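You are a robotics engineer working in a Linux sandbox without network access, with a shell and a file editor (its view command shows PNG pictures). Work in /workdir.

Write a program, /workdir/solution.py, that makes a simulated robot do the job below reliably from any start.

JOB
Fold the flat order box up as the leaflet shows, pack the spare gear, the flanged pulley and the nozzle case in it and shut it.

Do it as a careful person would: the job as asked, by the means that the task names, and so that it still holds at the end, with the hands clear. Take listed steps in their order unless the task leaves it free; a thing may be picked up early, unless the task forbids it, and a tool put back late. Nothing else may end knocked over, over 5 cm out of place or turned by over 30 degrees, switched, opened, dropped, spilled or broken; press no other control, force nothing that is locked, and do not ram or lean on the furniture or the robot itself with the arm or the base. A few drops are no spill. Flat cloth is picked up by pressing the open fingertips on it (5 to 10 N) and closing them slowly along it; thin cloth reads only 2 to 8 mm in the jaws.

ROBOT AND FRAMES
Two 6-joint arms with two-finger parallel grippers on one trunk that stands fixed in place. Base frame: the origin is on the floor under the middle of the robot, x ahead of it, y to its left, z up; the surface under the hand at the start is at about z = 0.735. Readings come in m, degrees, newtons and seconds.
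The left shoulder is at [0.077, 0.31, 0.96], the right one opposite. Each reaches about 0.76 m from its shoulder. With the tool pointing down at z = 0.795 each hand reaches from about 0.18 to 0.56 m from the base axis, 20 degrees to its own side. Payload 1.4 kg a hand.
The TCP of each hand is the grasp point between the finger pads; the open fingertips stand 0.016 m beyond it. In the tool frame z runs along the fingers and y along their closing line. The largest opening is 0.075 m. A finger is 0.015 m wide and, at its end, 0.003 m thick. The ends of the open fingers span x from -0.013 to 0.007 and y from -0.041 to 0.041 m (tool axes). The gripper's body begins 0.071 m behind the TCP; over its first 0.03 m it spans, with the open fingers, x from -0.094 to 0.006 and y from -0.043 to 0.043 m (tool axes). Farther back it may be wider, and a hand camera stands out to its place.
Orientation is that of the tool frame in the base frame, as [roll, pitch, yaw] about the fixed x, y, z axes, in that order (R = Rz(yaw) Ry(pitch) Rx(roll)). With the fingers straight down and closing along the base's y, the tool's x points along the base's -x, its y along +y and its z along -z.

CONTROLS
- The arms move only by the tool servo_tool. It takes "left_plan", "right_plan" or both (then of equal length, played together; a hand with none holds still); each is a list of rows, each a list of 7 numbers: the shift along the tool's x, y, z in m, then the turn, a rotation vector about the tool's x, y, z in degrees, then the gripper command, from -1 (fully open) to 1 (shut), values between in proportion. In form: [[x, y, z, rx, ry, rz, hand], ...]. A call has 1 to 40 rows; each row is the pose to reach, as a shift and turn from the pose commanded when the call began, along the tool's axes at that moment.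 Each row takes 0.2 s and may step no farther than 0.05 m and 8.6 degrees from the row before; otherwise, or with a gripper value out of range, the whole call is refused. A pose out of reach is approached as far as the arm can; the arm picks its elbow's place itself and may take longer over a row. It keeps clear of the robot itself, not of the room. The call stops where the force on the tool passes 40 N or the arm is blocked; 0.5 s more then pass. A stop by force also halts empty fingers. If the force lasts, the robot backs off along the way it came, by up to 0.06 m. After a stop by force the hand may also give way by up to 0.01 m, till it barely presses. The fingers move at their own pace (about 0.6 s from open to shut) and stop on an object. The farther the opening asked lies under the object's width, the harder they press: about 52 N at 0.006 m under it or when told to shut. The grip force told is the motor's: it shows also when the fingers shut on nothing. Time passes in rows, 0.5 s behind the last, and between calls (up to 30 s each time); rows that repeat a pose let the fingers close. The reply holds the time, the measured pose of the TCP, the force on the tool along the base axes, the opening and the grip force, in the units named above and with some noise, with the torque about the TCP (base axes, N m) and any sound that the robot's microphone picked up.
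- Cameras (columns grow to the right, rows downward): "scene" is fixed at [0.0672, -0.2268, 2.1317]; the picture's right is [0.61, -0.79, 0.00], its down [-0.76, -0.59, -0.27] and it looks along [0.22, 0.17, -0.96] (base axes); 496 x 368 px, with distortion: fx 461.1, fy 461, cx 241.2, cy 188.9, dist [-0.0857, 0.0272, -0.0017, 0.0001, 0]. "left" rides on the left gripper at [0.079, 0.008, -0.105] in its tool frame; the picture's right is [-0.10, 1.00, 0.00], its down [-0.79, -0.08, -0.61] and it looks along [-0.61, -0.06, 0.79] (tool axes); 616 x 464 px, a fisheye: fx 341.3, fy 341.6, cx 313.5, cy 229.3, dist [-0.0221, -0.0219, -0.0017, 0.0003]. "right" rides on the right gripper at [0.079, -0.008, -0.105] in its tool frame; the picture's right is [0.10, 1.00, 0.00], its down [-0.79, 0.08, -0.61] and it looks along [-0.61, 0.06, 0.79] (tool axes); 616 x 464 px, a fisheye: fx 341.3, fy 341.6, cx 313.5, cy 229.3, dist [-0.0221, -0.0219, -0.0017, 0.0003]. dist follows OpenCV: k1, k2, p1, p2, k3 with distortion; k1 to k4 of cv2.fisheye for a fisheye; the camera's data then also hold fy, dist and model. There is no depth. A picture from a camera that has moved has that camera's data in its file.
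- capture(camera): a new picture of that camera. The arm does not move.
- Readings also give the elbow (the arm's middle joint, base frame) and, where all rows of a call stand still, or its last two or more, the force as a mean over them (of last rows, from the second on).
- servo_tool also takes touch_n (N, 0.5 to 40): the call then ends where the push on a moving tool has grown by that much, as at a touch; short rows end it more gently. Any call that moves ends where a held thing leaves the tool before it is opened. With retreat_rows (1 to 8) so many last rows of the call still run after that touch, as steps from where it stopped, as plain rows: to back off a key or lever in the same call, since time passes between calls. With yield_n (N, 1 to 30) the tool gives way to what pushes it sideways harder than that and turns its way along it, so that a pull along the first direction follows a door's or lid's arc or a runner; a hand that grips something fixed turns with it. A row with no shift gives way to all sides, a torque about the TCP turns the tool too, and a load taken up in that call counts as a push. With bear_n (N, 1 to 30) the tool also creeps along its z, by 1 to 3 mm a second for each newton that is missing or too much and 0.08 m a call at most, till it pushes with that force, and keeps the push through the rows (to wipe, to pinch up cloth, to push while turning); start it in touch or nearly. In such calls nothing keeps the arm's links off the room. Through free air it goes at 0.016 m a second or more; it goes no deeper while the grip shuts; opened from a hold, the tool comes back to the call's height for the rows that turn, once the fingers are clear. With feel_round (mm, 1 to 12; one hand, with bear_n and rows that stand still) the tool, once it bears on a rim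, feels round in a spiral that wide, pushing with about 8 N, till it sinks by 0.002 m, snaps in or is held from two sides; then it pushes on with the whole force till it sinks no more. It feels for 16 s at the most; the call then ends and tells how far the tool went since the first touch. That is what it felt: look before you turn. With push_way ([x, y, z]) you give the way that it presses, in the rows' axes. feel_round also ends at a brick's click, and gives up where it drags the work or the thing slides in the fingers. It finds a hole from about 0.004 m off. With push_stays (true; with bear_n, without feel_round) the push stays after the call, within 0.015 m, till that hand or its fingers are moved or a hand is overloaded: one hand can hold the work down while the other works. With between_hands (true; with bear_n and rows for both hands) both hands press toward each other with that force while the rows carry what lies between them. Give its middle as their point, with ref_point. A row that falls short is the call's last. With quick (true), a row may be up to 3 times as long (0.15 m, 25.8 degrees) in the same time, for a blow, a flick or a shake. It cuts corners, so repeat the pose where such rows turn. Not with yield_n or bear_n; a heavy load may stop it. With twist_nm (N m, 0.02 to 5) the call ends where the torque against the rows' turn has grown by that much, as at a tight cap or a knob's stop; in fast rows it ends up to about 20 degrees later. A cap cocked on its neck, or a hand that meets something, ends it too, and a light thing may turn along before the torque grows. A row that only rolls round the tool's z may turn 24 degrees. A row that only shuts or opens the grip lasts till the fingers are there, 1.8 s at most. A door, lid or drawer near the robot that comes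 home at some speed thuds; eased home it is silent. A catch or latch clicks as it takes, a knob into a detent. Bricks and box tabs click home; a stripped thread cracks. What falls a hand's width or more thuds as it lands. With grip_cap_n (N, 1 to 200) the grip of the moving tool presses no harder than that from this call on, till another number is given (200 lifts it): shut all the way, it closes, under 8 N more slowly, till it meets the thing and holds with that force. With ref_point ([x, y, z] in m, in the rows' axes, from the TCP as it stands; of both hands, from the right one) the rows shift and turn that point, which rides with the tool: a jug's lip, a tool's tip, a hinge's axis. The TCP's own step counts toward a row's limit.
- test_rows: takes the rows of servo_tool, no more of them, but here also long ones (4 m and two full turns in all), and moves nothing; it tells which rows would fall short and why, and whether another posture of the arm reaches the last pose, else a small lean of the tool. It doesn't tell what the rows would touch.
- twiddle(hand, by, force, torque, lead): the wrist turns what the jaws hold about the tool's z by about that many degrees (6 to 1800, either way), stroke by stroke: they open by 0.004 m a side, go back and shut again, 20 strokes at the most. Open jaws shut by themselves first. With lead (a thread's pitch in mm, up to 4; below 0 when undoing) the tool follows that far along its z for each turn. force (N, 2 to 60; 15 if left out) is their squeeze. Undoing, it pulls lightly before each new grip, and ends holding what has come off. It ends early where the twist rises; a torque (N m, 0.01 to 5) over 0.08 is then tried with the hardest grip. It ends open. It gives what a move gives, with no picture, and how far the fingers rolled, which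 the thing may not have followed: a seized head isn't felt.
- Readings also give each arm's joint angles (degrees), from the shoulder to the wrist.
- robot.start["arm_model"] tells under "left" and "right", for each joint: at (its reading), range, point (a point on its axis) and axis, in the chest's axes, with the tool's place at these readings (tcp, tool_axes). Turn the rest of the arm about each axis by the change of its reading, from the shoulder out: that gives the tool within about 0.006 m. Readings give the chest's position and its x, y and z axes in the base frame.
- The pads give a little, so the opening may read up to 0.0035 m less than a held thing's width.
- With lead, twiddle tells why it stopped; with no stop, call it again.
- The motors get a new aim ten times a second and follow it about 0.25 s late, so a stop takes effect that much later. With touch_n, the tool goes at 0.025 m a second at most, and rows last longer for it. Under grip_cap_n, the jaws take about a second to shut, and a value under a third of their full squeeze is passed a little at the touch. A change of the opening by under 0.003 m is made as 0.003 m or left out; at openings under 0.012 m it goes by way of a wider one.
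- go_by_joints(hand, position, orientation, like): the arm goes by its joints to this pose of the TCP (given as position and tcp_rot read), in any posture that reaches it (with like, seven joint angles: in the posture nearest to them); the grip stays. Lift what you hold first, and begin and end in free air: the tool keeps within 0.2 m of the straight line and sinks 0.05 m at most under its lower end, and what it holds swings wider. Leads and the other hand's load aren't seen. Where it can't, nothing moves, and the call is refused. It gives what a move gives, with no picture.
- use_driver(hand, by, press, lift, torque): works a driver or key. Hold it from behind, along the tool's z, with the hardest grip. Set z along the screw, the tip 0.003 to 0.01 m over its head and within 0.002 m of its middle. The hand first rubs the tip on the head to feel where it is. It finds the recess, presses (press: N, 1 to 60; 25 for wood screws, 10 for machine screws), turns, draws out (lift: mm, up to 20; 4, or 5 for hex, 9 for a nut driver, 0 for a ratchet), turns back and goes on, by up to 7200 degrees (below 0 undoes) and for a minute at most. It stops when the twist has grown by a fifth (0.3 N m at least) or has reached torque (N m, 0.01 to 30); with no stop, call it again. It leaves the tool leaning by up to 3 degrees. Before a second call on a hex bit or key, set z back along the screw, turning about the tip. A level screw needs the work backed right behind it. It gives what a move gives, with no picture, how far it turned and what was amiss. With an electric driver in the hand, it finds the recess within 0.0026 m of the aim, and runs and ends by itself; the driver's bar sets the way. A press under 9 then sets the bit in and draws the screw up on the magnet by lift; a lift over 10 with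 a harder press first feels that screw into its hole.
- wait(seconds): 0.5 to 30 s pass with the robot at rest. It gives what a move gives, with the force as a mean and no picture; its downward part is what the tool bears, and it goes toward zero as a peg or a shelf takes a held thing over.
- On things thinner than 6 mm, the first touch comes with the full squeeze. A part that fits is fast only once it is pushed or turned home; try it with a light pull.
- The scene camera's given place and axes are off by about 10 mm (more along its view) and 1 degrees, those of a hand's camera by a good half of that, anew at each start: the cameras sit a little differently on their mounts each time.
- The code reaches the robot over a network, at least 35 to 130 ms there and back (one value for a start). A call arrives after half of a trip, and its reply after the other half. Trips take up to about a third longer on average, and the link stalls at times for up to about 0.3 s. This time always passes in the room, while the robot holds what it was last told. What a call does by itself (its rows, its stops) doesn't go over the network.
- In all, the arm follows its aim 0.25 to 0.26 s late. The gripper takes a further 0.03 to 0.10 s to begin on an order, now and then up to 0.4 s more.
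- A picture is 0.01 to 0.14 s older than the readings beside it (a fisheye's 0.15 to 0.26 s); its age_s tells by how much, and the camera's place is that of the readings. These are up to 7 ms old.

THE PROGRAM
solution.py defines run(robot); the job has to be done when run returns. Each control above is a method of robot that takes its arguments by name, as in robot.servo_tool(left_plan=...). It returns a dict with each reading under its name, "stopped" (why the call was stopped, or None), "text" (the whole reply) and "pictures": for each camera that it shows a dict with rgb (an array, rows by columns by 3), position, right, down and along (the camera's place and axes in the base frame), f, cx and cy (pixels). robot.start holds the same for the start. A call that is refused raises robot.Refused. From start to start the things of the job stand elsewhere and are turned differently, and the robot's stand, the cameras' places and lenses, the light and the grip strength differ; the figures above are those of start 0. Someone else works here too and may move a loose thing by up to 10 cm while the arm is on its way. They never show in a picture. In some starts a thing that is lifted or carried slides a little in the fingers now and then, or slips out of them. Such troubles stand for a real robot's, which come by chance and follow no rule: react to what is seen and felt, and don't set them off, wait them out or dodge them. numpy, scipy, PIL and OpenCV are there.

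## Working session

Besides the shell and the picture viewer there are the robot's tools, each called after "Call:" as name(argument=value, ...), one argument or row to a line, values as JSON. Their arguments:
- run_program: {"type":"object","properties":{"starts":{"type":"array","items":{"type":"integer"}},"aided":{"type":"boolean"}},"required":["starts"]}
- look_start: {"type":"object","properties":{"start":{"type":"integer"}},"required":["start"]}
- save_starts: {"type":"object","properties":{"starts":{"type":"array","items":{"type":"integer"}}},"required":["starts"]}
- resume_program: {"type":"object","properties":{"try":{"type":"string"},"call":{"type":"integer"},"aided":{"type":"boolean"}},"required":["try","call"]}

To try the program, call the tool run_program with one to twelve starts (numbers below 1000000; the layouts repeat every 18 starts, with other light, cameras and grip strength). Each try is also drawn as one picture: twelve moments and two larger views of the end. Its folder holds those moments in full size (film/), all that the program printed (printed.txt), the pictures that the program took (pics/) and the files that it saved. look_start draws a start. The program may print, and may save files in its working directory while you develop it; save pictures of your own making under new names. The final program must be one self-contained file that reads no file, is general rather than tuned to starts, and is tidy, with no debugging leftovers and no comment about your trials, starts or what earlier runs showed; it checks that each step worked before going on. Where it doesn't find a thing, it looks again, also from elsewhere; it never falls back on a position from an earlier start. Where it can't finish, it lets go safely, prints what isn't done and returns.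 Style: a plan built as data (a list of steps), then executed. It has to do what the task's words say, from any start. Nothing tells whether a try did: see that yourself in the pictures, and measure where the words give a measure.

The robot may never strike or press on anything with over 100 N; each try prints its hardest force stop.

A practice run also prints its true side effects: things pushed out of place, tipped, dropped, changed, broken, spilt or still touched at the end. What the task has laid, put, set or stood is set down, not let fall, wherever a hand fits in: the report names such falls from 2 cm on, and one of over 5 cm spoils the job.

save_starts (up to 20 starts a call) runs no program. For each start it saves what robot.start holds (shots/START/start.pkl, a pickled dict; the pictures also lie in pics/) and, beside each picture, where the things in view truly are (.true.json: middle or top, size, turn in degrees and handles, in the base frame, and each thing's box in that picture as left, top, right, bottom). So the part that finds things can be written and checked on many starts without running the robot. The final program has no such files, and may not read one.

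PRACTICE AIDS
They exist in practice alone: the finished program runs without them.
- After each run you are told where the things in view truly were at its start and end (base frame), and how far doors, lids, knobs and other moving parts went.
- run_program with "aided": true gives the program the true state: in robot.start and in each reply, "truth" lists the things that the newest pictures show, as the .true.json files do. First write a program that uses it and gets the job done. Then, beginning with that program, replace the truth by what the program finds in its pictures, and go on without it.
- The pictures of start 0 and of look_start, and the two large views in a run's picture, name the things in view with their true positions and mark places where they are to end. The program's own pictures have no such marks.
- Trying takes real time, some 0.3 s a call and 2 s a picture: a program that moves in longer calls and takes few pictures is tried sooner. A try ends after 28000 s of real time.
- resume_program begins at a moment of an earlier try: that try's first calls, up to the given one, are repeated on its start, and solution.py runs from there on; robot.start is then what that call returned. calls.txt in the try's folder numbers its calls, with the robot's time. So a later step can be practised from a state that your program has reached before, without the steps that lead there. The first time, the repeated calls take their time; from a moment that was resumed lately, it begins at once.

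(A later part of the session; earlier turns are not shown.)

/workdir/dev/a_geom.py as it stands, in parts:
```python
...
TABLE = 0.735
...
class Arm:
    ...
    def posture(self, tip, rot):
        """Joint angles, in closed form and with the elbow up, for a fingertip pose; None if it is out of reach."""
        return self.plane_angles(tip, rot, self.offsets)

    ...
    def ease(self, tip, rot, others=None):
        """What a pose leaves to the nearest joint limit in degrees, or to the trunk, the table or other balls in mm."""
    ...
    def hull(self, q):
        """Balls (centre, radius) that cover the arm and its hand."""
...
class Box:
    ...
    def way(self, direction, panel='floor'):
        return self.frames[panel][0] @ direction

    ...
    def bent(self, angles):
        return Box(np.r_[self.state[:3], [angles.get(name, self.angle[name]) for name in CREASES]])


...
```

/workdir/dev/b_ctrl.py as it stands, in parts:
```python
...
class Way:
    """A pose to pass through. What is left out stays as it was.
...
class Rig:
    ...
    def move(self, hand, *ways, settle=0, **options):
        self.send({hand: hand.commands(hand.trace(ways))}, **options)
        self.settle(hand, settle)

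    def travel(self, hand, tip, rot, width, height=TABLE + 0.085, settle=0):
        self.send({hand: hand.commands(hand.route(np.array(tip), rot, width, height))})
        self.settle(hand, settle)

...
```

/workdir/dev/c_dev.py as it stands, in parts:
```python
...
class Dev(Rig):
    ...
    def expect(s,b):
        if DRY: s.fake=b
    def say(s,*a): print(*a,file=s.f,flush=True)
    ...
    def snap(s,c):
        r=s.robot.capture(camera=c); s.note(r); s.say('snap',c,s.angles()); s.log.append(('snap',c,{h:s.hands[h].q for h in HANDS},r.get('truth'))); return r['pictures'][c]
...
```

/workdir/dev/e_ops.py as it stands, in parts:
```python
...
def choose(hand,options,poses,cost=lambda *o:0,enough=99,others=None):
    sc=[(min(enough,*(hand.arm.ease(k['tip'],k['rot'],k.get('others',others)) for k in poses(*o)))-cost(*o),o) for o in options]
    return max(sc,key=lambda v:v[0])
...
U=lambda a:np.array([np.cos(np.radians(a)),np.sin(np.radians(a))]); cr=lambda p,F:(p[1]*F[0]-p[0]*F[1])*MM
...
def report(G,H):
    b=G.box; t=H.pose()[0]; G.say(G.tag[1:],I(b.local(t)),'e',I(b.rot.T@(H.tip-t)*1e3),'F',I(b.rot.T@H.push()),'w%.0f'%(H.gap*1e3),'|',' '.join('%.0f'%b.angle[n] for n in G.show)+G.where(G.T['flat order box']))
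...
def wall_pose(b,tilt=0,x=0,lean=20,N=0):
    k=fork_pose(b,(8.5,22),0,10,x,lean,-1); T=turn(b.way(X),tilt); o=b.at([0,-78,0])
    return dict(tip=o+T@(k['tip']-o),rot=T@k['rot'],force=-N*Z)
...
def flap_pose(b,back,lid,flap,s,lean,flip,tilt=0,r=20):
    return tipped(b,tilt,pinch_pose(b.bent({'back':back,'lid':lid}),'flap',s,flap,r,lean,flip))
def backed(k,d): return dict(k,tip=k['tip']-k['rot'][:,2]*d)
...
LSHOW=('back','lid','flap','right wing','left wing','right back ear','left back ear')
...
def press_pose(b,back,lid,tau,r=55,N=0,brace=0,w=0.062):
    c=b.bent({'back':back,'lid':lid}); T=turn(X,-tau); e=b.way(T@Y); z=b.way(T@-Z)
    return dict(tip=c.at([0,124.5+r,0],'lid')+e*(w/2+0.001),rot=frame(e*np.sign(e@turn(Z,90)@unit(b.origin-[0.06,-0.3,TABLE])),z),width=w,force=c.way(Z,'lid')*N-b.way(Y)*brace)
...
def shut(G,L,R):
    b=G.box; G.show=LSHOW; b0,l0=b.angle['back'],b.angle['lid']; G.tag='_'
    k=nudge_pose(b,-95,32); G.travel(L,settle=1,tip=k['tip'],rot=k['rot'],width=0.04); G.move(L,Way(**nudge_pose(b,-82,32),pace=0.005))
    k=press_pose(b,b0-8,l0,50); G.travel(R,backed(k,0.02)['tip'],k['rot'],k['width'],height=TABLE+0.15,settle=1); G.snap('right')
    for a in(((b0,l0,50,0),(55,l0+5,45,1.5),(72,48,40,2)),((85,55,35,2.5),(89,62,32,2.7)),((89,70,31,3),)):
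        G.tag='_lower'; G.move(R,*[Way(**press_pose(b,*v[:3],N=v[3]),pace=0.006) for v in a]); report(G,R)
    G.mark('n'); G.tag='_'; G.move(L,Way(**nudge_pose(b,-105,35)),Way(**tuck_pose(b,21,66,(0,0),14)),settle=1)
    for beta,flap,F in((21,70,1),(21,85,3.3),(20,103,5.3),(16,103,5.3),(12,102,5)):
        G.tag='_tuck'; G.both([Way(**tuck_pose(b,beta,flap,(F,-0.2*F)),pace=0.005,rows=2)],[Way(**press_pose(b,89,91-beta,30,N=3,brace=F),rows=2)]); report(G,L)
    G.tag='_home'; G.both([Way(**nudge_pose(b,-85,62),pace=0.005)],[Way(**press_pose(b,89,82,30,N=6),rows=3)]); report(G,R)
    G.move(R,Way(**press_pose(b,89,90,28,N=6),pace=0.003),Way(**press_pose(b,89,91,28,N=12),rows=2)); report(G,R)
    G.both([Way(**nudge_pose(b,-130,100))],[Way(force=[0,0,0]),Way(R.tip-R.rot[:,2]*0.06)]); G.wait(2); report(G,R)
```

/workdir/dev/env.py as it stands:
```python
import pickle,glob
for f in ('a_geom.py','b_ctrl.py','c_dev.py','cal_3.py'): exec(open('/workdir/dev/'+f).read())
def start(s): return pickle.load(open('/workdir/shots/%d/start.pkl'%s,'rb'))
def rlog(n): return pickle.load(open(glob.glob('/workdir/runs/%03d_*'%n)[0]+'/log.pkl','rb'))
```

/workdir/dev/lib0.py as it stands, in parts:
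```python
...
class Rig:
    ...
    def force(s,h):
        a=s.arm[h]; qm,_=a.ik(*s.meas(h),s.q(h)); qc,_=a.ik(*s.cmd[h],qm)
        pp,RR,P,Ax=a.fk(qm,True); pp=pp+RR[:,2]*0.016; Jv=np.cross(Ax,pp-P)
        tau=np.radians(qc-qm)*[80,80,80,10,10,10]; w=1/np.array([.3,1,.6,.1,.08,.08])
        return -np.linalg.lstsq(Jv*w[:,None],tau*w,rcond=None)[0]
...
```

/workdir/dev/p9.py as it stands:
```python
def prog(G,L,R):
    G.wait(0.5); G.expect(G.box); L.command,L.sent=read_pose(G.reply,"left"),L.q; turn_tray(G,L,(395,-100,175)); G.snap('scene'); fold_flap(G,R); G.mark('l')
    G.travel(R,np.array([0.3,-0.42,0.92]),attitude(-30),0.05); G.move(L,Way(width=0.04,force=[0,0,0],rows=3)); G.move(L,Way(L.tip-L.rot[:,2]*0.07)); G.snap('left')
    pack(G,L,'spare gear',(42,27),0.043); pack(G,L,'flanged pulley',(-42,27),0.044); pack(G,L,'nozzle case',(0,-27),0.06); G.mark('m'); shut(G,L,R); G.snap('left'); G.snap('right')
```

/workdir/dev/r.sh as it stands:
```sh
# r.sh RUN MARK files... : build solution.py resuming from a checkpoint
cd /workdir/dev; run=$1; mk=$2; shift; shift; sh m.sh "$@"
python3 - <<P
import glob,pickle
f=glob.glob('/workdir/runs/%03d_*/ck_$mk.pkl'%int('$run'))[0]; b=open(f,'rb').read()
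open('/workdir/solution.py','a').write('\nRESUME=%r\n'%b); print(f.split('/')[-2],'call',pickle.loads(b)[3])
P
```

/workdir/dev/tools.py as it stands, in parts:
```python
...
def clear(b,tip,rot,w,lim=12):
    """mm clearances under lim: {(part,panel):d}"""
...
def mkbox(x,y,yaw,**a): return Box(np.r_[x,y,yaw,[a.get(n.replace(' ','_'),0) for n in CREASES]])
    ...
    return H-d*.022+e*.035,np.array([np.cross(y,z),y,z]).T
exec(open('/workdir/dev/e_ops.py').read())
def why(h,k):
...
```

```bash
cd /workdir && cat > dev/s1.py <<'E'
exec(open('/workdir/dev/tools.py').read())
L,R=ARMS['left'],ARMS['right']
A=dict(right_side=90,left_side=90,front=90,top=90,inner=90,right_front_ear=90,left_front_ear=90,right_back_ear=85,left_back_ear=85,back=33,lid=39,right_wing=94,left_wing=94)
for st in [(400,-137,193),(395,-100,175),(420,-130,165),(440,-125,150),(440,-125,132),(420,-120,205)]:
  b=mkbox(*st,**A); k=wall_pose(b,0,0,30); q=L.posture(k['tip'],k['rot']); O=L.hull(q)
  for path in ([(28,27,122),(33,35,64)],[(25,20,122),(30,30,64)]):
    P=lambda *o:[backed(flap_pose(b,*a,*o),d) for a in((33,39,0),*path) for d in(0,0.035)]
    r=sorted(((min(R.ease(k['tip'],k['rot'],O) for k in P(*o)),o) for o in product((-50,-25,0,25),(-70,-60,-45,-30),(1,-1))),reverse=True)[:2]
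    for m,o in r:
      k=flap_pose(b,*path[0],*o); c=clear(b.bent(dict(zip(('back','lid','flap'),path[0]))),k['tip'],k['rot'],0.003,3)
      print(st,path[0],o,[round(R.ease(k['tip'],k['rot'],O)) for k in P(*o)],{kk[1]:round(v) for kk,v in c.items() if kk[1]!='flap'})
E
python3 dev/s1.py
```

```text
(400, -137, 193) (28, 27, 122) (0, -45, 1) [49, 50, -13, -16, 14, 10] {}
(400, -137, 193) (28, 27, 122) (-50, -60, 1) [41, 38, -15, -21, 22, 11] {'lid': -2, 'right wing': -16}
(400, -137, 193) (25, 20, 122) (0, -45, 1) [49, 50, 0, 1, 33, 32] {}
(400, -137, 193) (25, 20, 122) (25, -45, 1) [45, 46, -2, -10, 28, 27] {'right wing': -1}
(395, -100, 175) (28, 27, 122) (-50, -60, 1) [23, 21, -11, -11, 30, 21] {'lid': -2, 'right wing': -16}
(395, -100, 175) (28, 27, 122) (-25, -60, 1) [19, 17, -14, -13, 27, 27] {'right wing': -1}
(395, -100, 175) (25, 20, 122) (-50, -60, 1) [23, 21, 1, 5, 27, 25] {'lid': -2, 'right wing': -16}
(395, -100, 175) (25, 20, 122) (25, -45, 1) [21, 28, 6, -7, 16, 21] {'right wing': -1}
(420, -130, 165) (28, 27, 122) (-50, -60, 1) [22, 20, -7, -4, 33, 29] {'lid': -2, 'right wing': -16}
(420, -130, 165) (28, 27, 122) (-25, -60, 1) [18, 16, -9, -1, 31, 26] {'right wing': -1}
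(420, -130, 165) (25, 20, 122) (-25, -60, 1) [18, 16, 9, 9, 25, 25] {'right wing': -1}
(420, -130, 165) (25, 20, 122) (-50, -60, 1) [22, 20, 8, 13, 29, 28] {'lid': -2, 'right wing': -16}
(440, -125, 150) (28, 27, 122) (0, -60, -1) [-4, 9, 1, -3, -4, 15] {'lid': 0, 'right wing': -16}
(440, -125, 150) (28, 27, 122) (-50, -70, 1) [12, 11, -4, -1, 18, 15] {'lid': -14, 'right wing': -15}
(440, -125, 150) (25, 20, 122) (-25, -60, 1) [17, 18, 5, 4, 25, 23] {'right wing': -1}
(440, -125, 150) (25, 20, 122) (-50, -60, 1) [20, 19, 5, 3, 27, 24] {'lid': -2, 'right wing': -16}
(440, -125, 132) (28, 27, 122) (-50, -70, -1) [14, 12, -5, -9, 19, 7] {'lid': -7, 'right wing': -15}
(440, -125, 132) (28, 27, 122) (-25, -70, -1) [0, 12, -6, -10, 12, 2] {'lid': -20, 'right wing': -20}
(440, -125, 132) (25, 20, 122) (-50, -60, -1) [25, 26, 2, -4, 26, 15] {'lid': 3, 'right wing': -15}
(440, -125, 132) (25, 20, 122) (-50, -70, -1) [14, 12, 8, -4, 20, 2] {'lid': -7, 'right wing': -15}
(420, -120, 205) (28, 27, 122) (-50, -60, 1) [52, 49, -8, -14, 25, 11] {'lid': -2, 'right wing': -16}
(420, -120, 205) (28, 27, 122) (0, -45, 1) [53, 51, -18, -14, 15, 10] {}
(420, -120, 205) (25, 20, 122) (25, -45, 1) [52, 50, 1, -2, 37, 34] {'right wing': -1}
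(420, -120, 205) (25, 20, 122) (0, -45, 1) [53, 51, -4, -3, 42, 39] {}
```

```bash
cd /workdir && cat >> dev/e_ops.py <<'E'
def fold_flap(G,R,top=116):
    b=G.box; a0=np.array([b.angle[n] for n in('back','lid','flap')]); G.show=LSHOW; O=G.left.arm.hull(G.left.q); path=[(23,19,top),(37,37,54)]
    m,o=choose(R,product((-25,0),(-55,-45,-30),(1,-1)),lambda *o:[backed(flap_pose(b,*a,*o),d) for a,d in((a0,0.04),(path[0],0),(path[1],0.04))],lambda s,l,f:abs(l)*0.1+abs(s)*0.05,15,O); G.say('#flap',m,o)
    P=lambda a:flap_pose(b,*a,*o); k=P(a0); G.tag='_'; u=b.way(Y,'flap')
    G.travel(R,k['tip']+u*0.04,k['rot'],0.06,height=TABLE+0.22,settle=1); G.tag='_pinch'; G.move(R,Way(k['tip'],pace=0.01),Way(width=0,rows=4)); report(G,R)
    for c,F in zip(path,(2.5,0)):
        F0=R.force[:3]; F=b.way(np.r_[0,U(42)])*F; G.tag='_flap'; G.move(R,*[Way(**P(a0+(c-a0)*t),force=F0+(F-F0)*t) for t in np.linspace(0,1,8)[1:]]); report(G,R); a0=np.array(c)
    G.move(R,Way(width=0.05,rows=4)); G.move(R,Way(R.tip-R.rot[:,2]*0.05),Way(R.tip-R.rot[:,2]*0.06+Z*0.04)); report(G,R); G.expect(b.bent({'flap':56,'back':33,'lid':34}))
E
python3 - <<'E'
s=open('/workdir/dev/e_ops.py').read()
s=s.replace("k=press_pose(b,b0-8,l0,50); G.travel(R,backed(k,0.02)['tip'],k['rot'],k['width'],height=TABLE+0.15,settle=1); G.snap('right')","k=press_pose(b,b0,l0,48); G.travel(R,k['tip']+b.way(Y)*0.075+Z*0.04,k['rot'],k['width'],height=TABLE+0.15); G.move(R,Way(k['tip']+b.way(Y)*0.015),settle=1); G.snap('right')")
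open('/workdir/dev/e_ops.py','w').write(s)
E
sed -i 's/turn_tray(G,L,(395,-100,175))/turn_tray(G,L,(405,-105,170))/; s/G.travel(R,np.array(\[0.3,-0.42,0.92\]),attitude(-30),0.05)/G.travel(R,np.array([0.3,-0.42,0.98]),attitude(-30),0.05,height=0.98)/' dev/p9.py; sh dev/r.sh 63 k2 p9.py && python3 dev/dry.py
```

```text
063_start3 call 273
dry run: calls 24
#flap 8.78626804061317 (0, -55, 1)
#pack 10.5 42.33400102981579 15 350.0
#pack -99.0 49.111671466318384 0 170.0
TROUBLE the left hand cannot reach [ 0.4 -0.1  0.8]
```

```bash
cd /workdir; ls; ls dev; wc -l dev/*.py; ls runs | tail -5
```

```text
dev
m0.png
m1.png
m2.png
pics
runs
shots
solution.py
start0
a_geom.py
an1.py
avg.npy
avg.py
b_ctrl.py
c_dev.py
cal3.py
cal_12.pkl
cal_3.pkl
cal_3.py
cal_7.pkl
cam.py
crop.py
dry.py
e_ops.py
env.py
fit0.py
fr.py
kfit.py
kin.py
l.sh
l2.sh
lib0.py
m.sh
mk.sh
mont.py
p1.py
p10.py
p2.py
p3.py
p4.py
p5.py
p6.py
p7.py
p8.py
p9.py
plot.py
r.sh
s1.py
tips.py
tools.py
   320 dev/a_geom.py
    16 dev/an1.py
    31 dev/avg.py
   191 dev/b_ctrl.py
    75 dev/c_dev.py
    37 dev/cal3.py
     1 dev/cal_3.py
    22 dev/cam.py
    14 dev/crop.py
    33 dev/dry.py
   358 dev/e_ops.py
     4 dev/env.py
    82 dev/fit0.py
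    15 dev/fr.py
    47 dev/kfit.py
    33 dev/kin.py
    73 dev/lib0.py
    16 dev/mont.py
    18 dev/p1.py
    23 dev/p10.py
    36 dev/p2.py
    32 dev/p3.py
    22 dev/p4.py
    22 dev/p5.py
    23 dev/p6.py
    25 dev/p7.py
    17 dev/p8.py
     4 dev/p9.py
    18 dev/plot.py
    11 dev/s1.py
    22 dev/tips.py
    96 dev/tools.py
  1737 total
060_start3
061_start3
062_start3
063_start3
064_start3
```

```bash
cd /workdir; cat dev/a_geom.py
```

```text
import re

import cv2
import numpy as np
from scipy.ndimage import gaussian_filter1d
from scipy.spatial.transform import Rotation

TABLE = 0.735
HANDS = ('left', 'right')
X, Y, Z = np.eye(3)
MM = 1e-3


# ---------------------------------------------------------------- geometry

def unit(v):
    return v / np.linalg.norm(v, axis=-1, keepdims=True)


def turn(axis, degrees):
    """Rotation matrix about a unit axis."""
    x, y, z = axis
    k = np.array([[0, -z, y], [z, 0, -x], [-y, x, 0]])
    a = np.radians(degrees)
    return np.eye(3) + np.sin(a) * k + (1 - np.cos(a)) * k @ k


def from_vector(w):
    size = np.linalg.norm(w)
    return turn(w / size, size) if size > 1e-12 else np.eye(3)


def to_vector(rot):
    w = np.array([rot[2, 1] - rot[1, 2], rot[0, 2] - rot[2, 0], rot[1, 0] - rot[0, 1]]) / 2
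    sine, cosine = np.linalg.norm(w), (np.trace(rot) - 1) / 2
    if cosine < -0.99:
        return Rotation.from_matrix(rot).as_rotvec(degrees=True)
    return w * np.degrees(np.arctan2(sine, cosine)) / max(sine, 1e-12)


def heading(v):
    return np.degrees(np.arctan2(v[1], v[0]))


def wrap(degrees):
    return (degrees + 180) % 360 - 180


def attitude(bearing, tilt=0, roll=0):
    """Tool axes: fingers down, then rolled, then tilted so that they point toward the bearing."""
    return turn(Z, bearing) @ turn(Y, -tilt) @ np.diag([-1.0, 1, -1]) @ turn(Z, roll)


# ---------------------------------------------------------------- the arms

JOINTS = [0, 1, 3, 4, 5, 6]
TIP = np.array([0, 0, 0.016])
WRIST, WRIST_LINK = np.array([-0.044, 0, -0.182]), 0.074
BULK = np.array([[79, 0, -125, 26], [-44, 0, -182, 36], [-84, 35, -100, 12], [-84, -35, -100, 12],
                 [0, 35, -100, 12], [0, -35, -100, 12]]) * MM
HAND = np.array([(x, y, -100, 24) for x in (-74, -42, -10) for y in (-26, 0, 26)]
                + [(-44, 0, z, 36) for z in (-110, -146, -182)] + [(78, 0, -128, 26), (40, 0, -130, 20)]
                + [(-1, 0, -5, 12), (-8, 0, -25, 19), (-12, 0, -55, 28), (-36, 0, -62, 28)]) * MM
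TRUNK_FRONT, TRUNK_TOP = 0.17, 0.9
OPEN = 0.075
STIFFNESS = np.radians([80, 80, 80, 10, 10, 10])
FRICTION = np.array([0.15, 0.55, 0.3, 0.33, 0.3, 0.25])

# What the readings leave out, per arm: mean and spread of each group of errors.
ERRORS = {
    'zero': ([0] * 6, [0.8, 1, 1.2, 2.5, 2.5, 2.5]),
    'play': ([0] * 6, [0.08, 0.1, 0.12, 0.25, 0.25, 0.3]),
    'sag': ([0, 0.1, 0.04, 0.4, 0.3, 0], [1e-4, 0.04, 0.08, 0.4, 0.6, 1e-4]),
    'base shift': ([0] * 3, [7, 5, 3]),
    'base turn': ([0.2, -1, 0], [0.4, 0.6, 0.3]),
    'lens shift': ([0] * 3, [4, 4, 4]),
    'lens turn': ([0] * 3, [0.6, 0.6, 0.6]),
}
ERROR_MEAN, ERROR_SPREAD = (np.concatenate(part) for part in zip(*ERRORS.values()))
ZERO, PLAY, SAG, BASE_SHIFT, BASE_TURN, LENS_SHIFT, LENS_TURN = (
    slice(end - len(mean), end) for (mean, _), end in
    zip(ERRORS.values(), np.cumsum([len(mean) for mean, _ in ERRORS.values()])))


def read_pose(reply, hand):
    rot = Rotation.from_euler('xyz', reply[hand + '_tcp_rot'], degrees=True).as_matrix()
    return np.array(reply[hand + '_position']), rot


def lens_pose(picture):
    axes = np.array([picture['right'], picture['down'], picture['along']]).T
    return np.array(picture['position']), Rotation.from_matrix(axes).as_matrix()


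class Arm:
    """Kinematics of one arm, as read and as corrected by the estimated errors."""

    def __init__(self, start, hand):
        model = start['arm_model'][hand]
        origin, axes = np.array(start['chest position']), np.array(start['chest axes']).T
        self.home = np.array(model['at'])[JOINTS]
        self.low, self.high = np.array(model['range'])[JOINTS].T
        self.points = np.array(model['point'])[JOINTS] @ axes.T + origin
        self.axes = unit(np.array(model['axis'])[JOINTS] @ axes.T)
        self.tcp = axes @ model['tcp'] + origin
        self.rot = Rotation.from_matrix(axes @ np.array(model['tool_axes']).T).as_matrix()
        place, rot = lens_pose(start['pictures'][hand])
        self.mount = self.rot.T @ (place - self.tcp), self.rot.T @ rot
        self.errors = ERROR_MEAN.copy()
        self.offsets = np.r_[(self.home - self.plane_angles(self.tcp + self.rot @ TIP, self.rot, np.zeros(6)))[:5], 0]

    def chain(self, q):
        """TCP, tool axes, and a point on each joint's axis with its direction."""
        rot, shift, points, axes = np.eye(3), np.zeros(3), [], []
        for point, axis, angle in zip(self.points, self.axes, q - self.home):
            points.append(rot @ point + shift)
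            axes.append(rot @ axis)
            rot = rot @ turn(axis, angle)
            shift = points[-1] - rot @ point
        return rot @ self.tcp + shift, rot @ self.rot, np.array(points), np.array(axes)

    def torque(self, q, force=None):
        """Torque on the joints from the arm's weight, or from a force and a moment at the fingertips."""
        tcp, rot, points, axes = self.chain(q)
        if force is not None:
            return np.hstack([np.cross(axes, tcp + rot @ TIP - points), axes]) @ force
        centres = np.array([points[0], points[1:3].mean(0), points[2:4].mean(0), points[4], points[5],
                            tcp + rot @ [-0.035, 0, -0.1]])
        weights = -9.81 * np.array([0, 1.47, 0.98, 0.47, 0.4, 0.6])
        levers = np.array([weights[j:] @ (centres[j:] - points[j]) for j in range(6)])
        return (axes * np.cross(levers, Z)).sum(1)

    def load(self, q, force):
        """Torque on the joints from the arm's weight while the fingertips exert a force."""
        return self.torque(q) - self.torque(q, force)

    def true_pose(self, q, errors=None, load=None):
        """Where the point between the fingertips really is, and the tool's axes."""
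        e = self.errors if errors is None else errors
        load = self.torque(q) if load is None else load
        tcp, rot = self.chain(q + e[ZERO] + e[PLAY] + e[SAG] * load)[:2]
        lean, foot = from_vector(e[BASE_TURN]), self.points[0]
        return lean @ (tcp + rot @ TIP - foot) + foot + e[BASE_SHIFT] * MM, lean @ rot

    def true_mount(self, errors=None):
        """The camera's place and axes in the tool frame, from the point between the fingertips."""
        e = self.errors if errors is None else errors
        return self.mount[0] - TIP + e[LENS_SHIFT] * MM, self.mount[1] @ from_vector(e[LENS_TURN])

    def solve(self, place, rot, q):
        """Joint angles for a TCP pose as read, and how far they miss it."""
        for _ in range(40):
            tcp, now, points, axes = self.chain(q)
            miss = np.r_[place - tcp, 0.2 * np.radians(to_vector(rot @ now.T))]
            if np.linalg.norm(miss) < 1e-5:
                break
            jac = np.hstack([np.cross(axes, tcp - points), 0.2 * axes])
            step = np.degrees(np.linalg.solve(jac @ jac.T + 1e-5 * np.eye(6), jac @ miss))
            q = np.clip(q + step * min(1, 20 / np.abs(step).max()), self.low - 8, self.high + 8)
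        return q, np.linalg.norm(miss)

    def posture(self, tip, rot):
        """Joint angles, in closed form and with the elbow up, for a fingertip pose; None if it is out of reach."""
        return self.plane_angles(tip, rot, self.offsets)

    def plane_angles(self, tip, rot, offsets):
        foot, shoulder, elbow, wrist = self.points[:4]
        centre = tip + rot @ WRIST
        bearing = heading(centre - foot)
        ahead, aside, up = turn(Z, -bearing) @ rot[:, 2]
        pitch = np.arctan2(ahead, -up)
        out = np.hypot(*(centre - foot)[:2]) - np.hypot(*(shoulder - foot)[:2]) - WRIST_LINK * np.sin(pitch)
        high = centre[2] - shoulder[2] + WRIST_LINK * np.cos(pitch)
        upper, fore, span = np.linalg.norm(elbow - shoulder), np.linalg.norm(wrist - elbow), np.hypot(out, high)
        if not 0.08 < span < upper + fore - 0.003:
            return None
        rise = np.arctan2(high, out) + np.arccos((upper ** 2 + span ** 2 - fore ** 2) / (2 * upper * span))
        bend = np.arccos((span ** 2 - upper ** 2 - fore ** 2) / (2 * upper * fore))
        side = np.sign(self.axes[0, 2])
        q = np.r_[side * bearing, np.degrees([-rise, bend, rise - bend - pitch, -side * np.arcsin(aside)]), 0] + offsets
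        rest = self.chain(q)[1].T @ rot
        q[5] += heading(rest[:, 0]) * np.sign(self.axes[5] @ self.rot[:, 2])
        return q

    def ease(self, tip, rot, others=None):
        """What a pose leaves to the nearest joint limit in degrees, or to the trunk, the table or other balls in mm."""
        q = self.posture(tip, rot)
        if q is None:
            return -99
        centres = np.vstack([tip + BULK[:, :3] @ rot.T, self.chain(q)[2][3]])
        ahead, _, above = centres.T - np.r_[BULK[:, 3], 0.04]
        room = min(np.maximum(ahead - TRUNK_FRONT, above - TRUNK_TOP).min(), 3 * (above.min() - TABLE) + 0.015)
        if others is not None:
            own = self.hull(q)[:, None]
            room = min(room, (np.linalg.norm((own - others)[..., :3], axis=2) - (own + others)[..., 3]).min() - 0.012)
        return min((q - self.low).min(), (self.high - q).min(), q[2] - 25, room / MM)

    def hull(self, q):
        """Balls (centre, radius) that cover the arm and its hand."""
        tcp, rot, points, _ = self.chain(q)
        tip = tcp + rot @ TIP
        line = [points[1], points[2], points[3], tip + rot @ WRIST]
        balls = [np.r_[a + (b - a) * part, 0.04] for a, b in zip(line, line[1:]) for part in np.arange(6) / 6]
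        balls.append(np.r_[line[3] + 1.4 * (points[4] - line[3]), 0.036])
        return np.vstack([balls, np.c_[tip + HAND[:, :3] @ rot.T, HAND[:, 3]]])

    def solve_true(self, tip, rot, q, force=np.zeros(6)):
        """Joint readings at which the fingertips really have this pose, and how far they miss it."""
        e = self.errors
        lean, foot = from_vector(e[BASE_TURN]), self.points[0]
        rot = lean.T @ rot
        place = lean.T @ (tip - foot - e[BASE_SHIFT] * MM) + foot - rot @ TIP
        real, miss = self.solve(place, rot, q + e[ZERO])
        return real - e[ZERO] - e[PLAY] - e[SAG] * self.load(real, force), miss


# ---------------------------------------------------------------- the box

CARD = 3.0


def mirrored(half):
    return half + [(-x, y) for x, y in reversed(half)]


def box_panels():
    """name: (parent, a point on the crease, the way the flat panel extends from it, outline), in mm.

    The box's frame lies under the middle of its floor, x toward its right side and y toward its lid.
    """
    panels = {
        'floor': (None, (0, 0), (0, 1), mirrored([(91.5, -76.5), (91.5, 76.5)])),
        'front': ('floor', (0, -76.5), (0, -1), mirrored([(93, -124.5), (93, -76.5)])),
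        'top': ('front', (0, -124.5), (0, -1), mirrored([(89.5, -131.5), (89.5, -124.5)])),
        'inner': ('top', (0, -131.5), (0, -1), mirrored([(33, -177.7), (34, -181.5), (68, -181.5), (69, -177.7),
                                                         (86.5, -177.7), (89.5, -131.5)])),
        'back': ('floor', (0, 76.5), (0, 1), mirrored([(91.4, 76.5), (91.4, 124.5)])),
        'lid': ('back', (0, 124.5), (0, 1), mirrored([(87, 124.5), (87, 266.3)])),
        'flap': ('lid', (0, 266.3), (0, 1), mirrored([(81, 266.3), (70, 305.5)])),
    }
    for side, s in (('right', 1), ('left', -1)):
        for name, (parent, (px, py), (dx, dy), outline) in {
            'side': ('floor', (91.5, 0), (1, 0), [(91.5, -73), (139.4, -73), (139.4, 73.4), (91.5, 73.4)]),
            'front ear': (side + ' side', (117, -73), (0, -1),
                          [(95.3, -132.4), (128, -132.4), (138.2, -113), (138.2, -73), (95.3, -73)]),
            'back ear': (side + ' side', (116, 73.4), (0, 1),
                         [(94.1, 73.4), (137.3, 73.4), (137.3, 110), (126.5, 129.5), (94.1, 129.5)]),
            'wing': ('lid', (87, 195), (1, 0), [(87, 132), (97, 135), (107, 144), (117, 159), (125.6, 175),
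                                                (125.6, 244), (87, 258.5)]),
        }.items():
            panels[side + ' ' + name] = (parent, (s * px, py), (s * dx, dy), [(s * x, y) for x, y in outline][::s])
    return panels


PANELS = box_panels()
CREASES = list(PANELS)[1:]


class Box:
    """The box's place on the table and the angles of its creases."""

    def __init__(self, state):
        self.state = np.array(state, float)
        self.origin = np.array([state[0] * MM, state[1] * MM, TABLE])
        self.yaw = state[2]
        self.rot = turn(Z, self.yaw)
        self.angle = dict(zip(CREASES, state[3:]))
        self.frames = {'floor': (self.rot, self.origin)}
        for name in CREASES:
            parent, (px, py), (dx, dy), _ = PANELS[name]
            rot, shift = self.frames[parent]
            pivot = np.array([px, py, CARD / 2]) * MM
            folded = rot @ turn((dy, -dx, 0), self.angle[name])
            self.frames[name] = folded, shift + (rot - folded) @ pivot

    def at(self, points, panel='floor'):
        """Base-frame place of points given in mm on the flat blank, riding with a panel."""
        rot, shift = self.frames[panel]
        return np.asarray(points) * MM @ rot.T + shift

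    def way(self, direction, panel='floor'):
        return self.frames[panel][0] @ direction

    def local(self, points, panel='floor'):
        rot, shift = self.frames[panel]
        return (points - shift) @ rot / MM

    def bent(self, angles):
        return Box(np.r_[self.state[:3], [angles.get(name, self.angle[name]) for name in CREASES]])


# ---------------------------------------------------------------- cameras

def project(picture, points):
    """Pixels of points given in the camera's own axes."""
    k = picture['dist']
    if picture['model'] == 'fisheye':
        radius = np.hypot(points[..., 0], points[..., 1]) + 1e-12
        angle = np.minimum(np.arctan2(radius, points[..., 2]), 1.4)
        a2 = angle * angle
        scale = angle * (1 + a2 * (k[0] + a2 * (k[1] + a2 * (k[2] + a2 * k[3])))) / radius
        x, y = points[..., 0] * scale, points[..., 1] * scale
    else:
        a, b = points[..., 0] / points[..., 2], points[..., 1] / points[..., 2]
        r2 = a * a + b * b
        gain = 1 + r2 * (k[0] + r2 * (k[1] + r2 * k[4]))
        x = a * gain + 2 * k[2] * a * b + k[3] * (r2 + 2 * a * a)
        y = b * gain + k[2] * (r2 + 2 * b * b) + 2 * k[3] * a * b
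    return np.stack([picture['f'] * x + picture['cx'], picture['fy'] * y + picture['cy']], -1)


def sight_lines(picture, pixels):
    """Directions, in a hand camera's own axes, of its pixels."""
    k = picture['dist']
    x, y = (pixels[..., 0] - picture['cx']) / picture['f'], (pixels[..., 1] - picture['cy']) / picture['fy']
    angle = bent = np.hypot(x, y) + 1e-12
    for _ in range(8):
        a2 = angle * angle
        angle = bent / (1 + a2 * (k[0] + a2 * (k[1] + a2 * (k[2] + a2 * k[3]))))
    return np.stack([x / bent * np.sin(angle), y / bent * np.sin(angle), np.cos(angle)], -1)
```

```bash
cd /workdir; cat dev/b_ctrl.py; cat dev/c_dev.py; cat dev/cal_3.py
```

```text
# ---------------------------------------------------------------- moving

MOST_LEAD = 0.105, 15.5


class Trouble(Exception):
    """A step could not be done."""


class Way:
    """A pose to pass through. What is left out stays as it was.

    tip is the point between the fingertips, force what they are to exert, pace the longest step of a row.
    """

    def __init__(self, tip=None, rot=None, width=None, force=None, moment=(0, 0, 0), pace=0.02, spin=6.0, rows=1):
        self.tip, self.rot, self.width = tip, rot, width
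        self.force = None if force is None else np.r_[force, moment]
        self.pace, self.spin, self.rows = pace, spin, rows


class Hand:
    """One arm with its aim, the command that brings it there, and its last readings."""

    def __init__(self, start, name):
        self.name, self.arm = name, Arm(start, name)
        self.q = self.arm.home
        self.sense(start)
        self.width = OPEN
        self.rest(start)

    def sense(self, reply):
        self.q = self.arm.solve(*read_pose(reply, self.name), np.array(reply[self.name + '_joint angles'])[JOINTS])[0]
        self.gap = reply[self.name + '_gripper_width']

    def rest(self, reply):
        """Take the measured pose as the commanded one."""
        self.command, self.sent = read_pose(reply, self.name), self.q
        self.aim, self.drift, self.trim, self.force = self.q, np.zeros(6), np.zeros(6), np.zeros(6)
        self.tip, self.rot = self.arm.true_pose(self.q)

    def pose(self):
        return self.arm.true_pose(self.q, load=self.arm.load(self.q, self.force))

    def push(self):
        """The force that the fingertips exert, as the joints' lag tells it."""
        jac = np.array([self.arm.torque(self.q, axis) for axis in np.eye(6)[:3]]).T
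        weight = 1 / (FRICTION * STIFFNESS)
        extra = (self.sent - self.q) * STIFFNESS - self.arm.torque(self.q, self.force)
        return self.force[:3] + np.linalg.lstsq(jac * weight[:, None], extra * weight, rcond=None)[0]

    def lead(self, q, force):
        """How far the command has to lie beyond the hand for it to exert a force, in m and in degrees."""
        here, ahead = self.arm.chain(q), self.arm.chain(q + self.arm.torque(q, force) / STIFFNESS)
        return np.linalg.norm([ahead[0] - here[0], to_vector(ahead[1] @ here[1].T)], axis=1)

    def trace(self, ways):
        """Rows of (joint aim, opening, force) along straight lines through the ways."""
        rows, q = [], self.aim
        for way in ways:
            start = self.tip, self.rot, self.width, self.force
            tip, rot, width, force = (old if new is None else np.array(new, float) for old, new in
                                      zip(start, (way.tip, way.rot, way.width, way.force)))
            spin = to_vector(rot @ start[1].T)
            count = int(np.ceil(max(way.rows, np.linalg.norm(tip - start[0]) / way.pace,
                                    np.linalg.norm(spin) / way.spin, np.linalg.norm(force - start[3]) / 3)))
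            for part in np.arange(1, count + 1) / count:
                point, effort = start[0] + (tip - start[0]) * part, start[3] + (force - start[3]) * part
                effort = effort / max(1, *self.lead(q, effort) / MOST_LEAD)
                q, miss = self.arm.solve_true(point, from_vector(spin * part) @ start[1], q, effort)
                if miss > 0.002 or np.any(q < self.arm.low) or np.any(q > self.arm.high):
                    raise Trouble('the %s hand cannot reach %s %s' % (self.name, point.round(3), q.round()))
                rows.append((q, start[2] + (width - start[2]) * part, effort))
            self.tip, self.rot, self.width, self.force = tip, rot, width, force
        return rows

    def sweep(self, tip, rot, width):
        """Rows that take the joints evenly to a pose, for long ways through free air."""
        goal = self.arm.posture(tip, rot)
        if goal is None:
            raise Trouble('the %s hand cannot reach %s' % (self.name, tip.round(3)))
        goal = np.clip(self.arm.solve_true(tip, rot, goal)[0], self.arm.low, self.arm.high)
        count = int(np.ceil(max(1, np.abs((goal - self.aim) / [4, 4, 6, 7, 7, 7]).max())))
        rows = [(self.aim + (goal - self.aim) * part, width, np.zeros(6)) for part in np.arange(1, count + 1) / count]
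        self.tip, self.rot, self.width, self.force = tip, rot, width, np.zeros(6)
        return rows

    def route(self, tip, rot, width, height):
        """Rows that rise to a height, cross over and come down to a pose."""
        rows = self.trace([Way(self.tip + Z * max(0, height - self.tip[2]), force=[0, 0, 0], pace=0.03)])
        start, self.aim = self.aim, rows[-1][0]
        rows += self.sweep(tip + Z * max(0, height - tip[2]), rot, width)
        self.aim = rows[-1][0]
        rows += self.trace([Way(tip, pace=0.02)])
        self.aim = start
        return rows

    def commands(self, rows):
        """Joint commands for rows, leading the aim by what friction and the wanted force take."""
        out = []
        for q, width, force in rows:
            step = q - self.aim
            self.drift = np.clip(self.drift + step / 0.15, -1, 1)
            self.trim = self.trim * np.exp(-np.abs(step).max() / 15)
            self.aim = q
            out.append((q + self.drift * FRICTION + self.trim + self.arm.torque(q, force) / STIFFNESS, width))
        return out

    def correct(self):
        """Lead the joints that have come to rest beside their aim a little farther."""
        miss = self.aim - self.q
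        way = np.where(np.abs(miss) > [0.08, 0.1, 0.1, 0.15, 0.15, 0.3], np.sign(miss), 0)
        onward = way * self.drift > 0
        self.trim = self.trim + np.where(onward, 0.8, 0.2) * miss * np.abs(way)
        self.drift = np.where(onward | (way == 0), self.drift, 0.5 * way)


class Rig:
    """Both arms."""

    def __init__(self, robot):
        self.robot = robot
        self.hands = {name: Hand(robot.start, name) for name in HANDS}
        self.left, self.right = self.hands['left'], self.hands['right']
        self.reply = robot.start

    def take(self, reply):
        self.reply = reply
        for hand in self.hands.values():
            hand.sense(reply)

    def send(self, plans, **options):
        """Play joint commands, {hand: [(joints, opening)]}, in as few calls as the limits allow."""
        length = max(map(len, plans.values()))
        plans = {hand: [(hand.sent, plan[0][1])] + plan + plan[-1:] * (length - len(plan))
                 for hand, plan in plans.items()}
        rows = {hand: [] for hand in plans}
        for k in range(length):
            parts = 1
            for hand, plan in plans.items():
                a, b = hand.arm.chain(plan[k][0]), hand.arm.chain(plan[k + 1][0])
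                parts = max(parts, np.linalg.norm(a[0] - b[0]) / 0.045, np.linalg.norm(to_vector(a[1].T @ b[1])) / 8)
            parts = int(np.ceil(parts))
            for hand, plan in plans.items():
                rows[hand] += [(plan[k][0] + (plan[k + 1][0] - plan[k][0]) * part / parts, plan[k + 1][1])
                               for part in range(1, parts + 1)]
        for first in range(0, max(map(len, rows.values())), 40):
            call = {}
            for hand in rows:
                place, axes = hand.command
                call[hand.name + '_plan'] = plan = []
                for hand.sent, width in rows[hand][first:first + 40]:
                    hand.command = tcp, rot = hand.arm.chain(hand.sent)[:2]
                    grip = np.clip(1 - 2 * width / OPEN, -1, 1)
                    plan.append(np.r_[axes.T @ (tcp - place), to_vector(axes.T @ rot), grip].tolist())
            self.take(self.robot.servo_tool(**call, **options))
            why = self.reply['stopped']
            if why and 'left the tool' in why:
                self.slipped = True
                done = first + int(re.search(r'row (\d+)', why).group(1)) - 1
                left_over = {hand: rows[hand][done:] if hand in rows else [(hand.sent, hand.width)]
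                             for hand in self.hands.values()}
                for hand in left_over:
                    hand.command, hand.sent = read_pose(self.reply, hand.name), hand.q
                self.say('   ##', why)
                return Rig.send(self, left_over, **options)
            if why or 'short' in self.reply['text']:
                for hand in self.hands.values() if why else rows:
                    hand.rest(self.reply)
                raise Trouble('a move was stopped: %s' % (why or 'it fell short'))

    def move(self, hand, *ways, settle=0, **options):
        self.send({hand: hand.commands(hand.trace(ways))}, **options)
        self.settle(hand, settle)

    def travel(self, hand, tip, rot, width, height=TABLE + 0.085, settle=0):
        self.send({hand: hand.commands(hand.route(np.array(tip), rot, width, height))})
        self.settle(hand, settle)

    def both(self, left, right, **options):
        self.send({hand: hand.commands(hand.trace(ways)) for hand, ways in ((self.left, left), (self.right, right))},
                  **options)

    def settle(self, hand, times, within=0.001):
        for _ in range(times):
            if np.linalg.norm(hand.pose()[0] - hand.tip) < within:
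                break
            hand.correct()
            self.send({hand: hand.commands([(hand.aim, hand.width, hand.force)])})


import pickle
np.set_printoptions(precision=1,suppress=True,linewidth=200)
NAMES={'right side':'right side','left side':'left side','front':'front wall','top':'wall top','inner':'inner wall','back':'back wall','lid':'lid','flap':'lid flap','right wing':'right lid wing','left wing':'left lid wing'}
def truth_box(T,old=None):
    n=lambda k:'flat order box '+NAMES.get(k,k)
    ang=[T[n(k)]['now'] if n(k) in T else 0 for k in CREASES]; b=T['flat order box']
    return Box(np.r_[np.array(b['centre'][:2])*1e3,b['yaw'],ang])
I=lambda v:','.join('%d'%round(x) for x in v)
class Dev(Rig):
    def __init__(s,robot,cal=None):
        s.T={}; s.f=open('log.txt','w'); s.log=[]; s.tag=''
        if RESUME:
            st,s.T,s.seen,n,s.keep=pickle.loads(RESUME); s.robot=robot; robot.n=n; s.reply=robot.start; s.hands={}
            for h in HANDS:
                H=s.hands[h]=Hand.__new__(Hand); H.__dict__.update(st[h][0]); H.arm=Arm.__new__(Arm); H.arm.__dict__.update(st[h][1]); A=H.arm; A.offsets=np.r_[(A.home-A.plane_angles(A.tcp+A.rot@TIP,A.rot,np.zeros(6)))[:5],0]
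            s.left,s.right=s.hands['left'],s.hands['right']; return
        Rig.__init__(s,robot); s.note(robot.start); s.keep={}
        if cal:
            for h in HANDS: s.hands[h].arm.errors=np.array(cal[h]); s.hands[h].rest(robot.start)
    def note(s,r):
        t=r.get('truth')
        if t:
            if isinstance(t,dict): t=t.get('things',t)
            s.seen=[x['name'] for x in t]
            for x in t: s.T[x['name']]=x
    def take(s,r): Rig.take(s,r); s.note(r)
    @property
    def box(s): return getattr(s,'fake',None) or truth_box(s.T)
    def expect(s,b):
        if DRY: s.fake=b
    def say(s,*a): print(*a,file=s.f,flush=True)
    def angles(s):
        ab=lambda n:''.join(w[0] for w in n[15:].split()); b=s.T.get('flat order box',{})
        return ' '.join('%s=%.0f'%(ab(n),t['now']) for n,t in s.T.items() if 'now' in t and n in s.seen and abs(t['now'])>0.9)+s.where(b)
    def where(s,b):
        t=' @%d,%d,%d %d t%d'%(*np.round(np.array(b['centre'])*1e3),b['yaw']%360,b['tilt']); old=getattr(s,'_w',''); s._w=t
        return t if t!=old else ''
    def send(s,plans,**kw):
        try: Rig.send(s,plans,**kw)
        finally:
            b=s.box
            for h in plans:
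                t,R=h.pose(); s.tag.startswith('_') or s.say('%s %s'%(s.tag,h.name[0]),I(b.local(t)),'e',I(b.rot.T@(h.tip-t)*1e3),'F',','.join('%.1f'%v for v in b.rot.T@h.push()),'w%.0f'%(h.gap*1e3),s.angles())
                s.log.append((s.tag,h.name,h.aim,h.sent,h.q,h.force))
            odd=[l for l in s.reply['text'].split('\n') if not l.startswith(('left_','right_','chest','time','left joints','right joints','stops so far'))]
            if odd: s.say('   !!',odd)
    def snap(s,c):
        r=s.robot.capture(camera=c); s.note(r); s.say('snap',c,s.angles()); s.log.append(('snap',c,{h:s.hands[h].q for h in HANDS},r.get('truth'))); return r['pictures'][c]
    def wait(s,t=1): s.take(s.robot.wait(seconds=t)); s.say('wait',s.angles())
    def mark(s,name):
        st={h:({k:v for k,v in H.__dict__.items() if k!='arm'},H.arm.__dict__) for h,H in s.hands.items()}
        pickle.dump((st,s.T,s.seen,s.robot.n,getattr(s,'keep',{})),open('ck_%s.pkl'%name,'wb')); s.say('MARK',name,'call',s.robot.n)
    def done(s): pickle.dump(s.log,open('log.pkl','wb'))
def bearing(hand,p): return heading(p-hand.arm.points[0])
RESUME=None; DRY=False
class Count:
    def __init__(s,r): s.r=r; s.n=0; s.start=r.start; s.Refused=r.Refused
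    def __getattr__(s,k):
        def f(**a): s.n+=1; return getattr(s.r,k)(**a)
        return f
def run(robot):
    G=Dev(Count(robot),CAL)
    try: prog(G,G.left,G.right)
    except Trouble as e: G.say('TROUBLE',e); G.snap('scene')
    G.done()
def drag(G,R,target,on=(0,40)):
    G.tag='_drag'; b=G.box; rot=attitude(bearing(R,b.origin),0,0); p=b.at([*on,3])
    G.move(R,Way(p+Z*0.05,rot,0.075),Way(p+Z*0.005,pace=0.01),Way(p,pace=0.003),Way(force=[0,0,-5]))
    for k in range(8):
        d=np.r_[target,0]-G.box.origin; d[2]=0
        if np.linalg.norm(d)<0.006: break
        G.move(R,Way(R.tip+d*min(1,0.06/np.linalg.norm(d)),force=unit(d)*3+[0,0,-9],pace=0.01),Way(force=[0,0,-9]))
    G.move(R,Way(force=[0,0,0]),Way(R.pose()[0]+Z*0.05))
CAL={'left': [-0.618, -0.699, 1.64, -1.676, -0.835, -1.358, -0.005, -0.006, 0.01, -0.014, -0.008, -0.017, -0.0, 0.081, 0.024, 0.359, 0.964, 0.0, -3.082, -5.602, 2.321, 0.172, -1.131, 0.07, 2.314, -0.083, -1.855, -0.08, -0.427, 0.459], 'right': [0.421, -0.486, 0.491, 1.193, 1.755, -4.261, 0.004, -0.004, 0.005, 0.011, 0.014, -0.031, 0.0, 0.083, 0.085, 0.673, 0.8, 0.0, 9.811, 2.295, -1.74, 0.399, -0.874, 0.054, -4.858, 0.981, 3.52, -0.802, 0.356, 0.494]}
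```

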